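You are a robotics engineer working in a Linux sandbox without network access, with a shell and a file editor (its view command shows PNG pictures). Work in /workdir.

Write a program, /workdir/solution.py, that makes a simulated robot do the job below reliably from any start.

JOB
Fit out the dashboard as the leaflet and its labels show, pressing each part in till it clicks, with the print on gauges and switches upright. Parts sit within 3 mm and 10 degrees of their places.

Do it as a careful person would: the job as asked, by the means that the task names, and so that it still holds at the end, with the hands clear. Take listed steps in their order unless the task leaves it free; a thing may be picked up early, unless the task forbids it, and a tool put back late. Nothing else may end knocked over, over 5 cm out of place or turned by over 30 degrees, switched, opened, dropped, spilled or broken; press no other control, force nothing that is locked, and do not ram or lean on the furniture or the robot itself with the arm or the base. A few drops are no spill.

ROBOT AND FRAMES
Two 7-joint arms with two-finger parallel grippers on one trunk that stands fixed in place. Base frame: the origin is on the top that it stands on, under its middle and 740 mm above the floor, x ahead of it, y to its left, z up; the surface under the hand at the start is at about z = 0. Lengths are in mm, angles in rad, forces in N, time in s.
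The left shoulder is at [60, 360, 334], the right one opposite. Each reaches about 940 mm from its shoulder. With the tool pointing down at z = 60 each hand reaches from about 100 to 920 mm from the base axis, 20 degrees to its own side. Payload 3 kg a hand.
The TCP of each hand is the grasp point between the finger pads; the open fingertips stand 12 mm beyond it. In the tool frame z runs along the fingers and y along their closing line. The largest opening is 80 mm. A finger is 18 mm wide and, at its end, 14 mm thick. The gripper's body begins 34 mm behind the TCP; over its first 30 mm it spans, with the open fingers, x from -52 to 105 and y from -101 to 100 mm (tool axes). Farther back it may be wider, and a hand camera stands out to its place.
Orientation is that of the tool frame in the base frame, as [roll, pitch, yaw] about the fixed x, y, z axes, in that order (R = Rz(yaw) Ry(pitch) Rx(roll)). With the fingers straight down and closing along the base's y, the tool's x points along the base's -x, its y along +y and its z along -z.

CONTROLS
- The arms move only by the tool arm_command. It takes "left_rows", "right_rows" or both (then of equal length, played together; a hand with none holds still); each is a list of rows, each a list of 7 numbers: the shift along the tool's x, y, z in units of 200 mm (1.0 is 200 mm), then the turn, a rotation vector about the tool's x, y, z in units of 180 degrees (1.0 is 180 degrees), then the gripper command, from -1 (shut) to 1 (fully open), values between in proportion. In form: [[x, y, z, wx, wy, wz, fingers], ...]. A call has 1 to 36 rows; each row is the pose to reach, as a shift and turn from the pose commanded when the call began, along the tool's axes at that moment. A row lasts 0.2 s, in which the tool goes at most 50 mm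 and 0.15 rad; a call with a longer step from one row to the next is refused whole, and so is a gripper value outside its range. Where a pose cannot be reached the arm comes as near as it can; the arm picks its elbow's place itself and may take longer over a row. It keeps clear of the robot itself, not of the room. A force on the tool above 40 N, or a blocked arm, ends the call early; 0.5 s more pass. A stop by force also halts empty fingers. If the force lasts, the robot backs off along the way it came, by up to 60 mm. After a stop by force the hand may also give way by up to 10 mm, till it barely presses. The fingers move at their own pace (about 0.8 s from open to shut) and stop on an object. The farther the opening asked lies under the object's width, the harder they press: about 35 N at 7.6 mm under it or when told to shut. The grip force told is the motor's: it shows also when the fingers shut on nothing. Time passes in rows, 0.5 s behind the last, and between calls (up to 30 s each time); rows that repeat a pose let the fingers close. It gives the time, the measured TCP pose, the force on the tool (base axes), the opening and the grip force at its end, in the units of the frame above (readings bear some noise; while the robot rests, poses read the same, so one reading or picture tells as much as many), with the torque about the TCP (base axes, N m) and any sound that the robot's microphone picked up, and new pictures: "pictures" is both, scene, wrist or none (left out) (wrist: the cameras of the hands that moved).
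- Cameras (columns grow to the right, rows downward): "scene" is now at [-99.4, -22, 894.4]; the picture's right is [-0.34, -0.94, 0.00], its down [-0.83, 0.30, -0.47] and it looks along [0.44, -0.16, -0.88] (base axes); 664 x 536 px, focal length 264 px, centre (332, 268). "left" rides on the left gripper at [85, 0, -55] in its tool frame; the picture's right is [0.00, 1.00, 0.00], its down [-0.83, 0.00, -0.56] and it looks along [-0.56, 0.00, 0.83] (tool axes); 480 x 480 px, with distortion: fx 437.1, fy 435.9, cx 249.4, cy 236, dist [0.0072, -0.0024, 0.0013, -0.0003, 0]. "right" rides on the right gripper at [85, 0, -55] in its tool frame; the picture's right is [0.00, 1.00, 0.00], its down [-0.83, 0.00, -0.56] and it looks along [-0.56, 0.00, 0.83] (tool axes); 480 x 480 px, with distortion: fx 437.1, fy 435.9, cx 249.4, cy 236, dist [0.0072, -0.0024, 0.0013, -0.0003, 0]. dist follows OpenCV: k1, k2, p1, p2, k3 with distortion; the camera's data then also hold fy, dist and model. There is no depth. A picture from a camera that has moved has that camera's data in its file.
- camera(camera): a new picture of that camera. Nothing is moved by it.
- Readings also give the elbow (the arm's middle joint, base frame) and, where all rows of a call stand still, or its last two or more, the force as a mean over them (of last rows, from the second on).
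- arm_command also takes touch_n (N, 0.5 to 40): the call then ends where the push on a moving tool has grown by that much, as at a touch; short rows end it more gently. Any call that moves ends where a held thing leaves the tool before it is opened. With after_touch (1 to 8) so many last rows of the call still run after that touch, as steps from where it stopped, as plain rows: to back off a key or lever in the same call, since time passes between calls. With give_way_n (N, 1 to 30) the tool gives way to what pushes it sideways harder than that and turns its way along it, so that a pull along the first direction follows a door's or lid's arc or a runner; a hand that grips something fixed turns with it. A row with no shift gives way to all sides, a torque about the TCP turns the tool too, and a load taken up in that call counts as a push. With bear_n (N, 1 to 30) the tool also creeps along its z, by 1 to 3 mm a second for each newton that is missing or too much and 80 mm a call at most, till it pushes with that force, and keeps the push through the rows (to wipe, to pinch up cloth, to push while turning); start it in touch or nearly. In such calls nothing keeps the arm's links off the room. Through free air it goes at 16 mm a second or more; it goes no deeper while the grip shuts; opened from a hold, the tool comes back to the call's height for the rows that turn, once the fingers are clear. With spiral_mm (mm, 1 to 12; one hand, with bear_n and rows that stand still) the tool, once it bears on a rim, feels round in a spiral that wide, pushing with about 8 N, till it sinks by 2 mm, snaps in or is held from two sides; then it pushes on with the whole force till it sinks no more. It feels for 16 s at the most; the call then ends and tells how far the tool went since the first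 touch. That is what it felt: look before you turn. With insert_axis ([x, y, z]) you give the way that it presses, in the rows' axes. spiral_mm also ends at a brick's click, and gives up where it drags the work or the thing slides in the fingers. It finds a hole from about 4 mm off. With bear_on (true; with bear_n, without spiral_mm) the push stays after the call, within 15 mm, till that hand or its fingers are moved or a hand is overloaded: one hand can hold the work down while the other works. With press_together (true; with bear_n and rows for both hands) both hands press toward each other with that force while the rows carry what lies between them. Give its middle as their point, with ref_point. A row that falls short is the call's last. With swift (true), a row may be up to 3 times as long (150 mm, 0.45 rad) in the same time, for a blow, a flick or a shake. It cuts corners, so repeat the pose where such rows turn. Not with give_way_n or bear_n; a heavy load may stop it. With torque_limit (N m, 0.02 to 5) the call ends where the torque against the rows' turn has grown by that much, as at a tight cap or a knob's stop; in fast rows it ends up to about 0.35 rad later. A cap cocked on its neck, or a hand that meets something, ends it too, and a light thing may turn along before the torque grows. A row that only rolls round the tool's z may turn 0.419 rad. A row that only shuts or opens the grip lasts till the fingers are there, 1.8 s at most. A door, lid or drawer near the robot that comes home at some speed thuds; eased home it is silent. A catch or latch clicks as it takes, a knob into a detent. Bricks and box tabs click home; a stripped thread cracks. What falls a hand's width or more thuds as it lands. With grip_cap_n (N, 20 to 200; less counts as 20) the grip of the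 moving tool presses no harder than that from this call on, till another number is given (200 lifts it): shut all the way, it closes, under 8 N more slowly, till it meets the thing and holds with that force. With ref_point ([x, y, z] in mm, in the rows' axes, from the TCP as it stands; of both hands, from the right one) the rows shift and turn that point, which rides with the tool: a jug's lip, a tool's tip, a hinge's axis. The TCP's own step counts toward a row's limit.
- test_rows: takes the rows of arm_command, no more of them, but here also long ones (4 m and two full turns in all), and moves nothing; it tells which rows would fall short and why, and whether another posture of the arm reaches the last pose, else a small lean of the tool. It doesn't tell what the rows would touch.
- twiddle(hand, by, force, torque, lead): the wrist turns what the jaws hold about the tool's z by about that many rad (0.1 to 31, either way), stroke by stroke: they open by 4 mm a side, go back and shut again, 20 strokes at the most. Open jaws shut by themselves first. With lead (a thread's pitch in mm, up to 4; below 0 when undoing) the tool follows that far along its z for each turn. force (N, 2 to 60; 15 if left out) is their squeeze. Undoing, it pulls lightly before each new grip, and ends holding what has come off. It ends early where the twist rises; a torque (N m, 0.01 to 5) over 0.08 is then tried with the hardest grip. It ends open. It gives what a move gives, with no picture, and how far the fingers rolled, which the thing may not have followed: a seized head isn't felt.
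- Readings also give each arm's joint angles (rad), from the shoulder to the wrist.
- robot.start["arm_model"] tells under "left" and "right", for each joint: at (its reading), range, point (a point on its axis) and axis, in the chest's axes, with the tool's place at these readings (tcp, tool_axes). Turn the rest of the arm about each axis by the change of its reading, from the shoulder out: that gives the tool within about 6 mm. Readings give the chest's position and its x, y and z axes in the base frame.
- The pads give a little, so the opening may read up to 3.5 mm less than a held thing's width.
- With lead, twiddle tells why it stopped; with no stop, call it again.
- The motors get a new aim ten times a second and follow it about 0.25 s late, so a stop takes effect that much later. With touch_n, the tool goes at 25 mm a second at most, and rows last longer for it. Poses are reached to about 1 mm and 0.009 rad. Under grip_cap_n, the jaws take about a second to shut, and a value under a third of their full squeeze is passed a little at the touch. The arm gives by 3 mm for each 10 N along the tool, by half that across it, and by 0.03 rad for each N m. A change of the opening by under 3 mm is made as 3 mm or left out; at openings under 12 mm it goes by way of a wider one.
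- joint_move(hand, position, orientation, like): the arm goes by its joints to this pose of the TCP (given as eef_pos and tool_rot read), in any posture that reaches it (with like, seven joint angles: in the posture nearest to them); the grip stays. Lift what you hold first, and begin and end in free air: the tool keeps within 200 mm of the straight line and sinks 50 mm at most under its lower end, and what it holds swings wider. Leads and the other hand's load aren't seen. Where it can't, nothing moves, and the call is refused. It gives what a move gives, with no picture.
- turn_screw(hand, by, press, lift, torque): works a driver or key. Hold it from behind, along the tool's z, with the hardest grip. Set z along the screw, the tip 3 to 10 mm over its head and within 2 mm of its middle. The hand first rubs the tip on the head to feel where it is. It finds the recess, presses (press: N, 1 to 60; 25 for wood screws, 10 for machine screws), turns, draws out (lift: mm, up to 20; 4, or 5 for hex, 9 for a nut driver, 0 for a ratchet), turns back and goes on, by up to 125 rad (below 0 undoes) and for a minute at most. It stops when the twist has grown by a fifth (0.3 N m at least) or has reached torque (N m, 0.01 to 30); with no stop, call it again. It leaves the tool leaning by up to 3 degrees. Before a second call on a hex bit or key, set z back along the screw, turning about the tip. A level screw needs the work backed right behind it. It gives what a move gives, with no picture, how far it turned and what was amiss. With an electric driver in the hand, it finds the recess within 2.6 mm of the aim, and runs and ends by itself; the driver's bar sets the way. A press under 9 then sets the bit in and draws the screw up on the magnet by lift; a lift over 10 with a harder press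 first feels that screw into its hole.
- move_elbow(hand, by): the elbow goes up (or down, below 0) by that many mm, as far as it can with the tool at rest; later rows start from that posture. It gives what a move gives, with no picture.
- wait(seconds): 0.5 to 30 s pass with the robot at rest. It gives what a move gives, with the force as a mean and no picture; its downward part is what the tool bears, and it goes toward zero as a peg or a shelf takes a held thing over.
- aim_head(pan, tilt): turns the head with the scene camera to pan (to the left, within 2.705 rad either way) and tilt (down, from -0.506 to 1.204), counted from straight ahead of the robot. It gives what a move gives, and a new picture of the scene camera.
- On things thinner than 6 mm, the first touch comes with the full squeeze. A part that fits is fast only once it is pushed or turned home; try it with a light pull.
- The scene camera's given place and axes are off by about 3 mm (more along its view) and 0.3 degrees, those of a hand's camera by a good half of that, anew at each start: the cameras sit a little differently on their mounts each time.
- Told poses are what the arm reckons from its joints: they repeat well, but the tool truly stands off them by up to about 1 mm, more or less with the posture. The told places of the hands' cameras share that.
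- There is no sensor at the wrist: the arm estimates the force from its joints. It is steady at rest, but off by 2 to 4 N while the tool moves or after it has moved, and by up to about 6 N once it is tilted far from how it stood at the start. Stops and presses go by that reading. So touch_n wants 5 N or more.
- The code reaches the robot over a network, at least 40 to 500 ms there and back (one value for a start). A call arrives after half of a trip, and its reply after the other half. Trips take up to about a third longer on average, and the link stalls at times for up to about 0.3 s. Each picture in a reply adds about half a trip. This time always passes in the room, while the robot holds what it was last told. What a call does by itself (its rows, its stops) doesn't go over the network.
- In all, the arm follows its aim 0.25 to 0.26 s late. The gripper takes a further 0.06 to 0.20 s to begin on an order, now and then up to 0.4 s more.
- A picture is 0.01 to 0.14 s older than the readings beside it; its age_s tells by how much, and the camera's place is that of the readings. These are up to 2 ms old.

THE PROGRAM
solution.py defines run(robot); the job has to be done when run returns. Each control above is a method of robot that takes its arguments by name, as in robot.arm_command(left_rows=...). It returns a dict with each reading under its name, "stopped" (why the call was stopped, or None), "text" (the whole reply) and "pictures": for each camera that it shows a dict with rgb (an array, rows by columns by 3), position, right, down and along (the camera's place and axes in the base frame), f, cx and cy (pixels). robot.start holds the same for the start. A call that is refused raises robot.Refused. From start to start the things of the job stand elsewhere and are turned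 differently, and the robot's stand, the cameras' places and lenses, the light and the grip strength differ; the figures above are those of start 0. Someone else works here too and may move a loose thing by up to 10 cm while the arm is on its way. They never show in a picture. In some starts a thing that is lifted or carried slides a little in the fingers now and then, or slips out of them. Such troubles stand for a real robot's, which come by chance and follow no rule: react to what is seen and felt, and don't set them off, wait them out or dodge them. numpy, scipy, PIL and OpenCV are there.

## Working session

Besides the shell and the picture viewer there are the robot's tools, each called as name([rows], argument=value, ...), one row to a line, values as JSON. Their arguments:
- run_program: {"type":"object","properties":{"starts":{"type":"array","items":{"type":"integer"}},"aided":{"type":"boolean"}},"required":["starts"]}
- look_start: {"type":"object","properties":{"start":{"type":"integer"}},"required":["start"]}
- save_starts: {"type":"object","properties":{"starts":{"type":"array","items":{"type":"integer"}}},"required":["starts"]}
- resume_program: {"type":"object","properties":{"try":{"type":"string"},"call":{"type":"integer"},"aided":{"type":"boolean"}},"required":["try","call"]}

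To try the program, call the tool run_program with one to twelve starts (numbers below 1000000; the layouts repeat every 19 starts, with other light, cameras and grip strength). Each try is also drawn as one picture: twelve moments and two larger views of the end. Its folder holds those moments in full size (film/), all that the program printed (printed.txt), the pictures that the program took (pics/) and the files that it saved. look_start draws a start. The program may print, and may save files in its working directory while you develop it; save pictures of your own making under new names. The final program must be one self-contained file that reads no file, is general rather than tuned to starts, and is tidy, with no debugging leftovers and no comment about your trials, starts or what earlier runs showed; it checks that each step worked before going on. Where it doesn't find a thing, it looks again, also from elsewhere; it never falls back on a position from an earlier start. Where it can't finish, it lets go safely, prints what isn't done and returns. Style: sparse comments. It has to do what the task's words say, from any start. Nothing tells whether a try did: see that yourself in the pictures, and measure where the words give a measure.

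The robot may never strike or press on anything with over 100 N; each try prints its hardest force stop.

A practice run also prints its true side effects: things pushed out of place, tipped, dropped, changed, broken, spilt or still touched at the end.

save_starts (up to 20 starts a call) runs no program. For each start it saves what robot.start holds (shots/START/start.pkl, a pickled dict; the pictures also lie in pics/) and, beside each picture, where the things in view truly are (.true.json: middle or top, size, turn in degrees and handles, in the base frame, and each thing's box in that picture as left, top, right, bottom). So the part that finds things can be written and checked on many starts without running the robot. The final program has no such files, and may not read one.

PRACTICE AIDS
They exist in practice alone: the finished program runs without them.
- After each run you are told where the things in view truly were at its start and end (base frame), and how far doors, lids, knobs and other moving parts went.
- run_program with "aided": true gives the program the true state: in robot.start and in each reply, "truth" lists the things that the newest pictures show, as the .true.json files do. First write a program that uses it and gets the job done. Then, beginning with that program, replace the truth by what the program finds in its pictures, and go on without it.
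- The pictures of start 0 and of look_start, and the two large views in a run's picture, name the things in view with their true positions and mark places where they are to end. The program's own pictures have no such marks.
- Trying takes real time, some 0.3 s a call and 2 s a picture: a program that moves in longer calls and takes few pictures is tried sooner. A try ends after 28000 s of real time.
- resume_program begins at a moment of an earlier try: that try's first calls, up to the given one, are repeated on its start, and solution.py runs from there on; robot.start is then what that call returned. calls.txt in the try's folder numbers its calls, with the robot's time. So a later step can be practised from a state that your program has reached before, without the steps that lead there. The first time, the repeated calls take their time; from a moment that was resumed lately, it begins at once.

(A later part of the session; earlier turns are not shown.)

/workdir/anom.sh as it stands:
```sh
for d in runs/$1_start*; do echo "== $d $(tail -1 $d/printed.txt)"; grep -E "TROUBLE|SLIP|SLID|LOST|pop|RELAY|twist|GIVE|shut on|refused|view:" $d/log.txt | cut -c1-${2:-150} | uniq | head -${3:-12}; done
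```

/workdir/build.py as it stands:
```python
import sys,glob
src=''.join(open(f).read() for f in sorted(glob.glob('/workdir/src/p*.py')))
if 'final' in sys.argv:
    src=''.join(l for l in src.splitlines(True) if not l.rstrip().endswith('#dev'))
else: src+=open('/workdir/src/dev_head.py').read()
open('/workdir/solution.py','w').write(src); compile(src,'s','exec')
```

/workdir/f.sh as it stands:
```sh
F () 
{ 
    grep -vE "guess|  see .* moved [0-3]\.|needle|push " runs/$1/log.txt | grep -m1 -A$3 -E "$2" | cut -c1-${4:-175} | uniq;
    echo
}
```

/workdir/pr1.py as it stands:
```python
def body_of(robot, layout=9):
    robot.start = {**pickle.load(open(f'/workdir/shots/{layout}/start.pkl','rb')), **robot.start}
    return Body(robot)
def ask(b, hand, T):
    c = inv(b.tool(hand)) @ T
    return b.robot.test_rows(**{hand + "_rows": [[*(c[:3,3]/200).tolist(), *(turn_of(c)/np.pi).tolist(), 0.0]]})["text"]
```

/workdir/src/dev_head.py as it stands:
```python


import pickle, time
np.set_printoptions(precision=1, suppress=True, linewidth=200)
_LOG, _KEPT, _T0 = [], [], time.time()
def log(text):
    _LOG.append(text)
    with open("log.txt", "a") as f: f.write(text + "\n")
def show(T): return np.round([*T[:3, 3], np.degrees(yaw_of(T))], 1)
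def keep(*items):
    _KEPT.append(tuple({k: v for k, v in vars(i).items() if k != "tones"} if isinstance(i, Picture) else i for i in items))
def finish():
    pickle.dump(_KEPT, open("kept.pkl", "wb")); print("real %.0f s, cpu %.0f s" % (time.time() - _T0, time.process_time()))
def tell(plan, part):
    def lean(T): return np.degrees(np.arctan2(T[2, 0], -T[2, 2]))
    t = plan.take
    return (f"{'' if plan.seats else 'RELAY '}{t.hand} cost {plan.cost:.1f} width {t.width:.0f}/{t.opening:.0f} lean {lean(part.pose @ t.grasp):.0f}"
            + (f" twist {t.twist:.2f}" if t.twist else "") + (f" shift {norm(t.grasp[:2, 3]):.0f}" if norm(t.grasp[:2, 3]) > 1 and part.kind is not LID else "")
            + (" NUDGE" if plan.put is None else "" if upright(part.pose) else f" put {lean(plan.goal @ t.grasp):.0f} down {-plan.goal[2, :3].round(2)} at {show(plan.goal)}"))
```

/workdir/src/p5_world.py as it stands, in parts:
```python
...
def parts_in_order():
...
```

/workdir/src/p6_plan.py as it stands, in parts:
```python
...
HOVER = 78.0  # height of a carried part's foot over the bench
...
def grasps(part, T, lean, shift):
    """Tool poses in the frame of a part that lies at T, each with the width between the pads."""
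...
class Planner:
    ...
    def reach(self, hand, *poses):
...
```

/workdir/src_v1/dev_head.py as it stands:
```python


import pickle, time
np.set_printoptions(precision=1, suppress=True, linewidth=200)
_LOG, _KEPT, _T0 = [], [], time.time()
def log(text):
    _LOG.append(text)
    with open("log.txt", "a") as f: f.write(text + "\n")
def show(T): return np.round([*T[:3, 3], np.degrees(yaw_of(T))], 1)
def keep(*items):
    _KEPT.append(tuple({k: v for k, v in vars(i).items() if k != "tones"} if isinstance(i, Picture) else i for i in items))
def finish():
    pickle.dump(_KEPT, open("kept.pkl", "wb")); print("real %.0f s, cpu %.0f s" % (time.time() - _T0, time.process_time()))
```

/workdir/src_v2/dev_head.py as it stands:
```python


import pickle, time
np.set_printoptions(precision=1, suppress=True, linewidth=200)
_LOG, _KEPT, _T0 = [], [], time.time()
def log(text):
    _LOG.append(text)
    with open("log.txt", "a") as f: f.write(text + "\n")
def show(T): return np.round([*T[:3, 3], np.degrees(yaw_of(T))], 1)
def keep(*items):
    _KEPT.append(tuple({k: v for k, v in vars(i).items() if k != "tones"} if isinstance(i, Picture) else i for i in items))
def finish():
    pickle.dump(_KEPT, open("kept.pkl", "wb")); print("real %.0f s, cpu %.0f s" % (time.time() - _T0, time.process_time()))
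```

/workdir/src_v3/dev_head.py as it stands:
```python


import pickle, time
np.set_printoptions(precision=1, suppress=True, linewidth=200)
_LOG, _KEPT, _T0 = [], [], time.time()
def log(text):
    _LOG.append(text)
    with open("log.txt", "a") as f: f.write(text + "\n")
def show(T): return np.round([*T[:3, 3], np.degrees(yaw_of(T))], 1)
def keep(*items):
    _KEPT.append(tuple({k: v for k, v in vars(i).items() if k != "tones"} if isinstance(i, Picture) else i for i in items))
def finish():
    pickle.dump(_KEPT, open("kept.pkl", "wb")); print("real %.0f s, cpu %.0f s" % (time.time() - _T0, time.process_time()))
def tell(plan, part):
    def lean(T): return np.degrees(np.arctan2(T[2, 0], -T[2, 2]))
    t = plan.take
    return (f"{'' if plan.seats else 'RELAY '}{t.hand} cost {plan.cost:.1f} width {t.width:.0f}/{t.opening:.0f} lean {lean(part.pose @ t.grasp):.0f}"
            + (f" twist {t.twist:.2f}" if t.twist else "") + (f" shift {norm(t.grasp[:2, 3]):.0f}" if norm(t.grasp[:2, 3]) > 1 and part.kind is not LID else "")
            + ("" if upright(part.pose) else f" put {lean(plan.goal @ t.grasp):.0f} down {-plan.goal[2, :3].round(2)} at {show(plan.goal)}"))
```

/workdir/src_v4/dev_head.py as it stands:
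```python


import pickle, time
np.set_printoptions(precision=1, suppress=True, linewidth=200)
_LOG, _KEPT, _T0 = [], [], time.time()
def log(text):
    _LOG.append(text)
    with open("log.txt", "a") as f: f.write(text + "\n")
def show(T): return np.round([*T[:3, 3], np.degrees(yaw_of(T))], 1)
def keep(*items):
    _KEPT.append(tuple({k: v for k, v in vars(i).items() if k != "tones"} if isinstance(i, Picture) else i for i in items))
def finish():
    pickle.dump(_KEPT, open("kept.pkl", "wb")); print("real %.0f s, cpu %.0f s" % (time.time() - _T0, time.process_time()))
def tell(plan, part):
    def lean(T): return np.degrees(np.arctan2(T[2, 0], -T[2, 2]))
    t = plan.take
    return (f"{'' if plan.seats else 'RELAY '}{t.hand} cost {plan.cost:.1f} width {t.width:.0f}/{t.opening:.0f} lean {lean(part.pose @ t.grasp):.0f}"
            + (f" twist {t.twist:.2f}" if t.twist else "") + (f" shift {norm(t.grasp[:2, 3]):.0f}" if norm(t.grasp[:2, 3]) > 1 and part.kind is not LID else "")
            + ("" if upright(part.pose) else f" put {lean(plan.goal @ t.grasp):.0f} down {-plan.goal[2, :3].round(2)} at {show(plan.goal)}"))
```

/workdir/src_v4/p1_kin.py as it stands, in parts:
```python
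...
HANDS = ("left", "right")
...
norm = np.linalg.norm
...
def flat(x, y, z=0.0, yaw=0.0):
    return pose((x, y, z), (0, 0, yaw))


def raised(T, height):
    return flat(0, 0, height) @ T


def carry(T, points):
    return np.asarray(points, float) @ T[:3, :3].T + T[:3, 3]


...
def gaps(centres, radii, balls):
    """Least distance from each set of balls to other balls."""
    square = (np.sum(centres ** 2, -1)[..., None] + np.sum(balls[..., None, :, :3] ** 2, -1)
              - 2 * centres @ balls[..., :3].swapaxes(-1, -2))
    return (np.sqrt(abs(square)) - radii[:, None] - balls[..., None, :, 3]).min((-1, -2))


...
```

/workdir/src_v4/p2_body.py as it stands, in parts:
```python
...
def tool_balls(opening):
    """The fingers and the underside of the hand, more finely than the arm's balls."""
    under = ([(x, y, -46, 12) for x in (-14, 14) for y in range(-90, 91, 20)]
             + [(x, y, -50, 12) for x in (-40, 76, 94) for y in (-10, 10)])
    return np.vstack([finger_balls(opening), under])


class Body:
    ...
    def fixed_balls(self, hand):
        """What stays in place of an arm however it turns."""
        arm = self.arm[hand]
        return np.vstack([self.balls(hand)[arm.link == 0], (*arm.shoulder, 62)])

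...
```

```bash
cd /workdir && bash anom.sh 038 150 14
```

```text
== runs/038_start123 Not done: nothing
SLIP ANCHOR switch at [ 387.  -248.5   53.3  -45.4] call 21
  LOST ANCHOR switch at [ 380.4 -255.7   46.7  132.4]
PUMP switch: t 198 call 74 RELAY right cost 7.0 width 45/66 lean 56 twist 0.75 NUDGE
PUMP switch: t 228 call 92 RELAY left cost 14.3 width 22/38 lean -33
SLIP PUMP switch at [ 335.1 -441.3    8.3   35.2] call 106
PUMP switch: t 283 call 111 RELAY right cost 20.2 width 47/63 lean 24 shift 4 put 24 down [ 1.   0.1 -0.1] at [ 364.  -470.     9.8 -146.5]
PUMP switch: t 340 call 130 RELAY right cost 9.1 width 47/63 lean 48 shift 4 put -24 down [ 0.2 -0.  -1. ] at [ 360.9 -469.9    1.2    1.5]
PUMP switch: t 357 call 132 RELAY right cost 9.7 width 47/63 lean 48 shift 5 put -24 down [ 0.2 -0.  -1. ] at [ 360.3 -469.9    1.5    1.1]
PUMP switch: t 357 call 133 RELAY right cost 11.0 width 47/63 lean 48 shift 6 put -24 down [ 0.3 -0.  -1. ] at [ 358.8 -470.     2.2    0.3]
    refused right [-0.71, 0.06, -0.03, 2.82, 1.26, 0.9, 0.36] [0.17, -0.04, -0.36, 2.82, 2.26, 0.09, -2.45]
  hand 0.66 [ 0.6  0.7 -1.1] [-0.1  0.1  0.1] slid 0.90 [ 1.9  0.7 -2.5] [-0.  -4.6  0.1] width 46.4 SLID
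== runs/038_start142 Not done: nothing
  hand 0.63 [0.7 0.  1.9] [-0.  -0.1 -0. ] slid 0.80 [-0.8  0.1  3.7] [-0.   2.5 -0.2] width 21.1 SLID
PUMP switch: t 102 call 48 RELAY right cost 7.2 width 45/66 lean 56 twist 0.75 NUDGE
PUMP switch: t 136 call 66 RELAY left cost 14.5 width 22/38 lean -33
== runs/038_start47 Not done: nothing
PUMP switch: t 103 call 51 RELAY right cost 7.5 width 45/66 lean 56 twist 0.75 NUDGE
PUMP switch: t 132 call 67 RELAY left cost 14.4 width 22/38 lean -33
TROUBLE the fingers missed the PUMP switch (call 77)
PUMP switch: t 174 call 81 RELAY left cost 12.6 width 22/38 lean -24
== runs/038_start66 Not done: nothing
  LOST ANCHOR switch at [ 701.8 -778.4    0.    15.3]
PUMP switch: t 109 call 54 RELAY right cost 6.9 width 45/66 lean 56 twist 0.75 NUDGE
PUMP switch: t 149 call 71 RELAY left cost 14.2 width 22/38 lean -33
== runs/038_start70 Not done: nothing
HORN switch: t 64 call 29 RELAY right cost 15.7 width 22/29 lean 56 shift 6
TROUBLE the right arm does not reach the HORN switch (call 35)
HORN switch: t 76 call 35 RELAY right cost 17.9 width 22/29 lean 64 shift 6
    refused right [1.01, -0.07, -0.26, 2.94, 0.16, 1.24, 0.08] [0.8, 0.06, -0.07, 2.85, 0.18, 1.35, 0.04]
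    refused right [1.0, 0.01, -0.26, 2.88, 0.18, 1.31, 0.05] [0.8, 0.06, -0.07, 2.85, 0.18, 1.35, 0.04]
TROUBLE the right arm does not get there (call 51)
HORN switch: t 97 call 51 RELAY left cost 16.0 width 22/29 lean 56 shift 6
    refused left [0.19, 0.32, 0.64, 1.82, 0.15, 0.92, 1.18] [0.25, 1.02, 1.1, 2.11, 0.29, 0.4, 1.3]
    refused left [0.32, 0.67, 0.81, 1.99, 0.39, 0.64, 1.16] [0.25, 1.02, 1.1, 2.11, 0.29, 0.4, 1.3]
    refused left [0.36, 0.8, 0.9, 2.04, 0.51, 0.54, 1.12] [0.25, 1.02, 1.1, 2.11, 0.29, 0.4, 1.3]
    refused left [0.37, 0.86, 0.95, 2.07, 0.57, 0.5, 1.1] [0.25, 1.02, 1.1, 2.11, 0.29, 0.4, 1.3]
    refused left [0.36, 0.88, 0.97, 2.07, 0.59, 0.49, 1.1] [0.25, 1.02, 1.1, 2.11, 0.29, 0.4, 1.3]
    refused left [0.36, 0.89, 0.99, 2.08, 0.57, 0.48, 1.12] [0.25, 1.02, 1.1, 2.11, 0.29, 0.4, 1.3]
TROUBLE the left arm does not get there (call 72)
== runs/038_start71 Not done: nothing
== runs/038_start72 Not done: nothing
PUMP switch: t 115 call 52 RELAY left cost 13.0 width 22/38 lean -24
== runs/038_start91 Not done: nothing
  hand 0.56 [0.5 0.3 2.2] [ 0.1  0.1 -0.1] slid 0.88 [1.4 0.3 3.8] [ 0.2 -6.5 -0.2] width 21.2 SLID
TROUBLE the ANCHOR switch did not click (call 40)
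PUMP switch: t 223 call 97 RELAY left cost 13.2 width 22/38 lean -24
```

```bash
cd /workdir && grep -vE "guess|refused|  see .* moved [0-3]\.|needle|push " runs/038_start70/log.txt | sed -n '/^HORN/,$p' | cut -c1-150 | head -40; . ./f.sh; F 036_start89 "^HORN" 12 150; F 038_start47 "RELAY left cost 14.4" 8 170
```

```text
HORN switch: t 64 call 29 RELAY right cost 15.7 width 22/29 lean 56 shift 6
TROUBLE the right arm does not reach the HORN switch (call 35)
HORN switch: t 76 call 35 RELAY right cost 17.9 width 22/29 lean 64 shift 6
TROUBLE the right arm does not get there (call 51)
HORN switch: t 97 call 51 RELAY left cost 16.0 width 22/29 lean 56 shift 6
TROUBLE the left arm does not get there (call 72)
HORN switch: t 126 call 72 RELAY left cost 18.6 width 22/29 lean 64 shift 6
    drift left [-0.3, 0.61, 0.23, -0.01, -1.3, 0.05, 0.87]
TROUBLE the left arm does not get there (call 89)
HORN switch: t 149 call 89 RELAY left cost 16.8 width 22/38 lean -24 shift 14
TROUBLE the left arm does not reach the HORN switch (call 94)
HORN switch: t 158 call 94 RELAY left cost 4.6 width 34/55 lean -33 twist 0.40 NUDGE
    drift left [-0.52, 0.95, 0.5, -0.17, -1.73, 0.7, 0.95]
  nudge 55.0 off [ 0.5  0.1 20.7]
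  see HORN switch merit 1.48 at [ 124.7 -255.1   -1.3  -58.8] 
HORN switch: t 186 call 109 RELAY right cost 20.2 width 22/38 lean 56 shift 14
  grip 21.8 of 22.3 off [-0.6  0.2 -0. ] 
  hand 0.34 [-0.2  0.2  0.9] [ 0.1 -0.2 -0. ] slid 0.69 [-2.5  0.4  3. ] [-0.5 -6.1  0. ] width 21.8 SLID
  see HORN switch merit 1.35 at [ 202.4 -238.7   -0.5  -86.6] 
HORN switch: t 230 call 127 left cost 1.8 width 22/38 lean -0
  grip 21.4 of 22.3 off [0.1 0.4 0.3] 
  hand 0.78 [-0.1  0.2 -0.3] [-0.1  0.1  0.1] slid 0.79 [-0.1  0.2 -0.4] [-0.1  0.2  0.2] width 21.4
  hole 0.77 [ 0.3  0.4 -0.3] aim [-0.1  0.1  3.2] in 20.2 of 22.0 clicks 0
PUMP switch: t 283 call 149 right cost 4.2 width 22/38 lean 24
  grip 0.0 of 22.3 off [-0.5 -0.4  0.4] 
TROUBLE the fingers missed the PUMP switch (call 159)
  see PUMP switch merit 1.27 at [239.4 -84.4   0.3 -32.4] 
PUMP switch: t 303 call 161 right cost 2.5 width 22/38 lean -0
  grip 21.4 of 22.3 off [-0.3 -0.1  0.4] 
  hand 0.79 [-0.4 -0.2  0.4] [-0.1  0.7  0.1] slid 0.79 [-0.3 -0.3  0.2] [-0.2  1.   0.1] width 21.4
  hole 0.78 [ 0.4  0.3 -0.3] aim [ 0.  -0.3  3.2] in 20.5 of 22.0 clicks 0
HORN switch: t 221 call 139 left cost 8.8 width 22/38 lean -33 shift 6
  see HORN switch merit 1.15 at [ 126.2 -255.7   -0.8  -59.2] moved 5.0
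HORN switch: t 226 call 142 left cost 9.1 width 22/29 lean -33 shift 6
  grip 21.4 of 22.3 off [ 0.2 -0.4  0.3] 
  hand 0.24 [0.5 0.9 0.1] [-0.1  0.1  0.2] slid 0.49 [ 0.8  0.3 -0.3] [ 0.3 15.5 -0.2] width 21.4 SLID
  hole 0.81 [ 2.  -0.9 -0.5] aim [0.4 0.5 3.1] in 3.7 of 8 clicks 0
  press HORN switch 20 {}: top [ 0.1 -1.1 -0.2] clicks True
DECK switch: t 261 call 167 right cost 2.8 width 42/58 lean -0
  grip 40.9 of 42.0 off [-0.6 -0.3  0.2] 
    unlike right [0.68, 0.0, -0.68, 0.0, -0.01, -0.0, 0.0]
  hand 0.72 [-0.4 -0.   0.4] [-0.2 -0.1  0.2] slid 0.75 [-0.6 -0.1  0.5] [-0.2 -0.3  0.4] width 40.9
  hole 0.87 [0.4 0.2 0.2] aim [-0.  -0.1  3.1] in 20.8 of 22.0 clicks 0
PUMP switch: t 300 call 189 right cost 4.6 width 22/38 lean 24

PUMP switch: t 132 call 67 RELAY left cost 14.4 width 22/38 lean -33
  grip 0.0 of 22.3 off [ 0.4 -0.4 -0.3] 
TROUBLE the fingers missed the PUMP switch (call 77)
  see PUMP switch merit 1.44 at [ 178.8 -272.5    0.3  -30.9] 
PUMP switch: t 174 call 81 RELAY left cost 12.6 width 22/38 lean -24
  grip 21.4 of 22.3 off [0.3 0.2 0. ] 
  hand 0.65 [-0.7 -0.1 -0. ] [-0.  -0.1 -0. ] slid 0.60 [-1.  -0.   0.2] [-0.1 -0.2 -0.1] width 21.4
  see PUMP switch merit 1.35 at [ 334.7 -442.6    1.2   34.9] 
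PUMP switch: t 232 call 102 right cost 3.9 width 42/58 lean 12
```

```bash
cd /workdir && cat pr1.py; cat probe.py; grep -n "test_rows" runs/038_start70/calls.txt | head -3; sed -n 28,40p runs/038_start70/calls.txt | cut -c1-220
```

```text
def body_of(robot, layout=9):
    robot.start = {**pickle.load(open(f'/workdir/shots/{layout}/start.pkl','rb')), **robot.start}
    return Body(robot)
def ask(b, hand, T):
    c = inv(b.tool(hand)) @ T
    return b.robot.test_rows(**{hand + "_rows": [[*(c[:3,3]/200).tolist(), *(turn_of(c)/np.pi).tolist(), 0.0]]})["text"]
import sys,glob
src=''.join(open(f).read() for f in sorted(glob.glob('/workdir/src/p*.py')))+open('/workdir/src/dev_head.py').read()
open('/workdir/solution.py','w').write(src+'\n'+sys.stdin.read())
11:11 30.6 s test_rows
35:35 76.9 s test_rows
94:94 159.3 s test_rows
28 63.6 s joint_move
29 63.9 s camera
30 69.5 s arm_command
31 71.7 s joint_move
32 73.9 s joint_move
33 75.7 s joint_move
34 75.9 s camera
35 76.9 s test_rows
36 80.8 s joint_move
37 82.0 s arm_command
38 83.0 s arm_command
39 84.0 s arm_command
40 85.3 s arm_command
```

```bash
cd /workdir && (cat pr1.py; cat <<'EOF'
def run(robot):
    b = body_of(robot, 13)
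    part = [p for p in parts_in_order() if "HORN" in p.name][0]
    T = flat(126, -256, 0, np.radians(-59))
    seen = set()
    for hand in HANDS:
        for lean in np.radians([56, 64, -33, -24]):
            for shift in (6, 14):
                for grasp, width in grasps(part, T, lean, shift):
                    tool = T @ grasp
                    way = b.reach(hand, [raised(tool, HOVER), tool])
                    if way and width < 30:
                        balls = tool_balls(29); feet = np.vstack([b.fixed_balls(h)[:2] for h in HANDS])
                        g = gaps(carry(tool, balls[:, :3]), balls[:, 3], feet)
                        print(hand, round(np.degrees(lean)), shift, "gap %.0f" % g, "r %.0f" % norm(tool[:2, 3] - (60, -360)))
                        for A in (raised(tool, HOVER), tool):
                            print("     ", ask(b, hand, A).replace("\n", " | ")[:330])
EOF
) | python probe.py
```

```text
(no output)
```

resume_program(try="038_start70", call=29, aided=true)

```text
start 70: the program ran to its end; ended at 71 s after 22 calls; force stops 0; side effects: none; picture: runs/039_start70/film.png
truly, at the start (base frame, mm): fuel gauge middle [146.0, 43.0, 20.0], turned -30.0 degrees; volt gauge middle [360.0, -63.0, 20.0], turned -71.0 degrees; trim gauge middle [325.0, 44.0, 20.0], turned -67.0 degrees; rocker switch middle [294.0, -123.0, 18.0], turned -31.0 degrees; rocker switch middle [179.0, -213.0, 18.0], turned -65.0 degrees; rocker switch middle [253.0, -181.0, 18.0], turned -70.0 degrees; rocker switch middle [126.0, -256.0, 18.0], turned -59.0 degrees; rocker switch middle [222.0, -5.0, 18.0], turned -10.0 degrees; rocker switch middle [152.0, -123.0, 18.0], turned -25.0 degrees; fuse cover middle [676.0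, -511.0, 13.0], turned -40.0 degrees; power outlet middle [721.0, -339.0, 22.0], turned -31.0 degrees; outlet cap middle [763.0, -510.0, 9.0], turned -58.0 degrees; stop button middle [812.0, -481.0, 22.0], turned -62.0 degrees; panel leaflet middle [691.0, -91.0, 133.0], turned -40.0 degrees; fuse stand middle [485.0, -600.0, 8.0], turned -18.0 degrees
truly, at the end (base frame, mm): fuel gauge middle [146.0, 43.0, 20.0], turned -30.0 degrees; volt gauge middle [360.0, -63.0, 20.0], turned -71.0 degrees; trim gauge middle [325.0, 44.0, 20.0], turned -67.0 degrees; rocker switch middle [294.0, -123.0, 18.0], turned -31.0 degrees; rocker switch middle [386.0, -249.0, 42.0], turned -45.0 degrees; rocker switch middle [253.0, -181.0, 18.0], turned -70.0 degrees; rocker switch middle [126.0, -256.0, 18.0], turned -59.0 degrees; rocker switch middle [222.0, -5.0, 18.0], turned -10.0 degrees; rocker switch middle [152.0, -123.0, 18.0], turned -25.0 degrees; fuse cover middle [676.0, -511.0, 13.0], turned -40.0 degrees; power outlet middle [721.0, -339.0, 22.0], turned -31.0 degrees; outlet cap middle [763.0, -510.0, 9.0], turned -58.0 degrees; stop button middle [812.0, -481.0, 22.0], turned -62.0 degrees
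76.0 mm and 0.89 rad; no clear posture reaches the last pose from here; it does with the tool turned by [-0.122, -0.07, 0.209] rad about the base axes)
left 56 14 gap 38 r 136
      every row is in reach
      every row is in reach
left 64 6 gap 30 r 129
      every row is in reach
      every row is in reach
left 64 14 gap 38 r 136
      every row is in reach
      every row is in reach
left -33 6 gap 31 r 129
      every row is in reach
      left hand would fall short: row 1 (row 1: the arm would meet the robot's body; short by 19.0 mm and 0.07 rad; no clear posture reaches the last pose from here; it does with the tool turned by [-0.192, -0.122, 0.14] rad about the base axes)
left -33 14 gap 38 r 136
      every row is in reach
      every row is in reach
left -24 14 gap 36 r 136
      every row is in reach
      left hand would fall short: row 1 (row 1: the arm would meet the robot's body; short by 43.0 mm and 0.157 rad; no clear posture reaches the last pose from here; it does with the tool turned by [-0.209, -0.122, 0.105] rad about the base axes)
right 56 6 gap 30 r 129
      right hand would fall short: row 1 (row 1: the arm would meet the robot's body; short by 136.0 mm and 0.332 rad; no clear posture reaches the last pose from here)
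      right hand would fall short: row 1 (row 1: the arm would meet the other arm; short by 187.0 mm and 0.419 rad; no clear posture reaches the last pose from here)
right 56 14 gap 38 r 136
      right hand would fall short: row 1 (row 1: the arm would meet the other arm; short by 124.0 mm and 0.314 rad; no clear posture reaches the last pose from here)
      right hand would fall short: row 1 (row 1: the arm would meet the other arm; short by 174.0 mm and 0.384 rad; no clear posture reaches the last pose from here)
right 64 6 gap 30 r 129
      right hand would fall short: row 1 (row 1: the arm would meet the other arm; short by 124.0 mm and 0.332 rad; no clear posture reaches the last pose from here)
      right hand would fall short: row 1 (row 1: the arm would meet the other arm; short by 175.0 mm and 0.419 rad; no clear posture reaches the last pose from here)
right 64 14 gap 38 r 136
      right hand would fall short: row 1 (row 1: the arm would meet the other arm; short by 110.0 mm and 0.297 rad; no clear posture reaches the last pose from here)
      right hand would fall short: row 1 (row 1: the arm would meet the other arm; short by 149.0 mm and 0.349 rad; no clear posture reaches the last pose from here)
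```

```bash
cd /workdir && python build.py && rm -rf src_v5 && cp -r src src_v5
```

```text
(no output)
```

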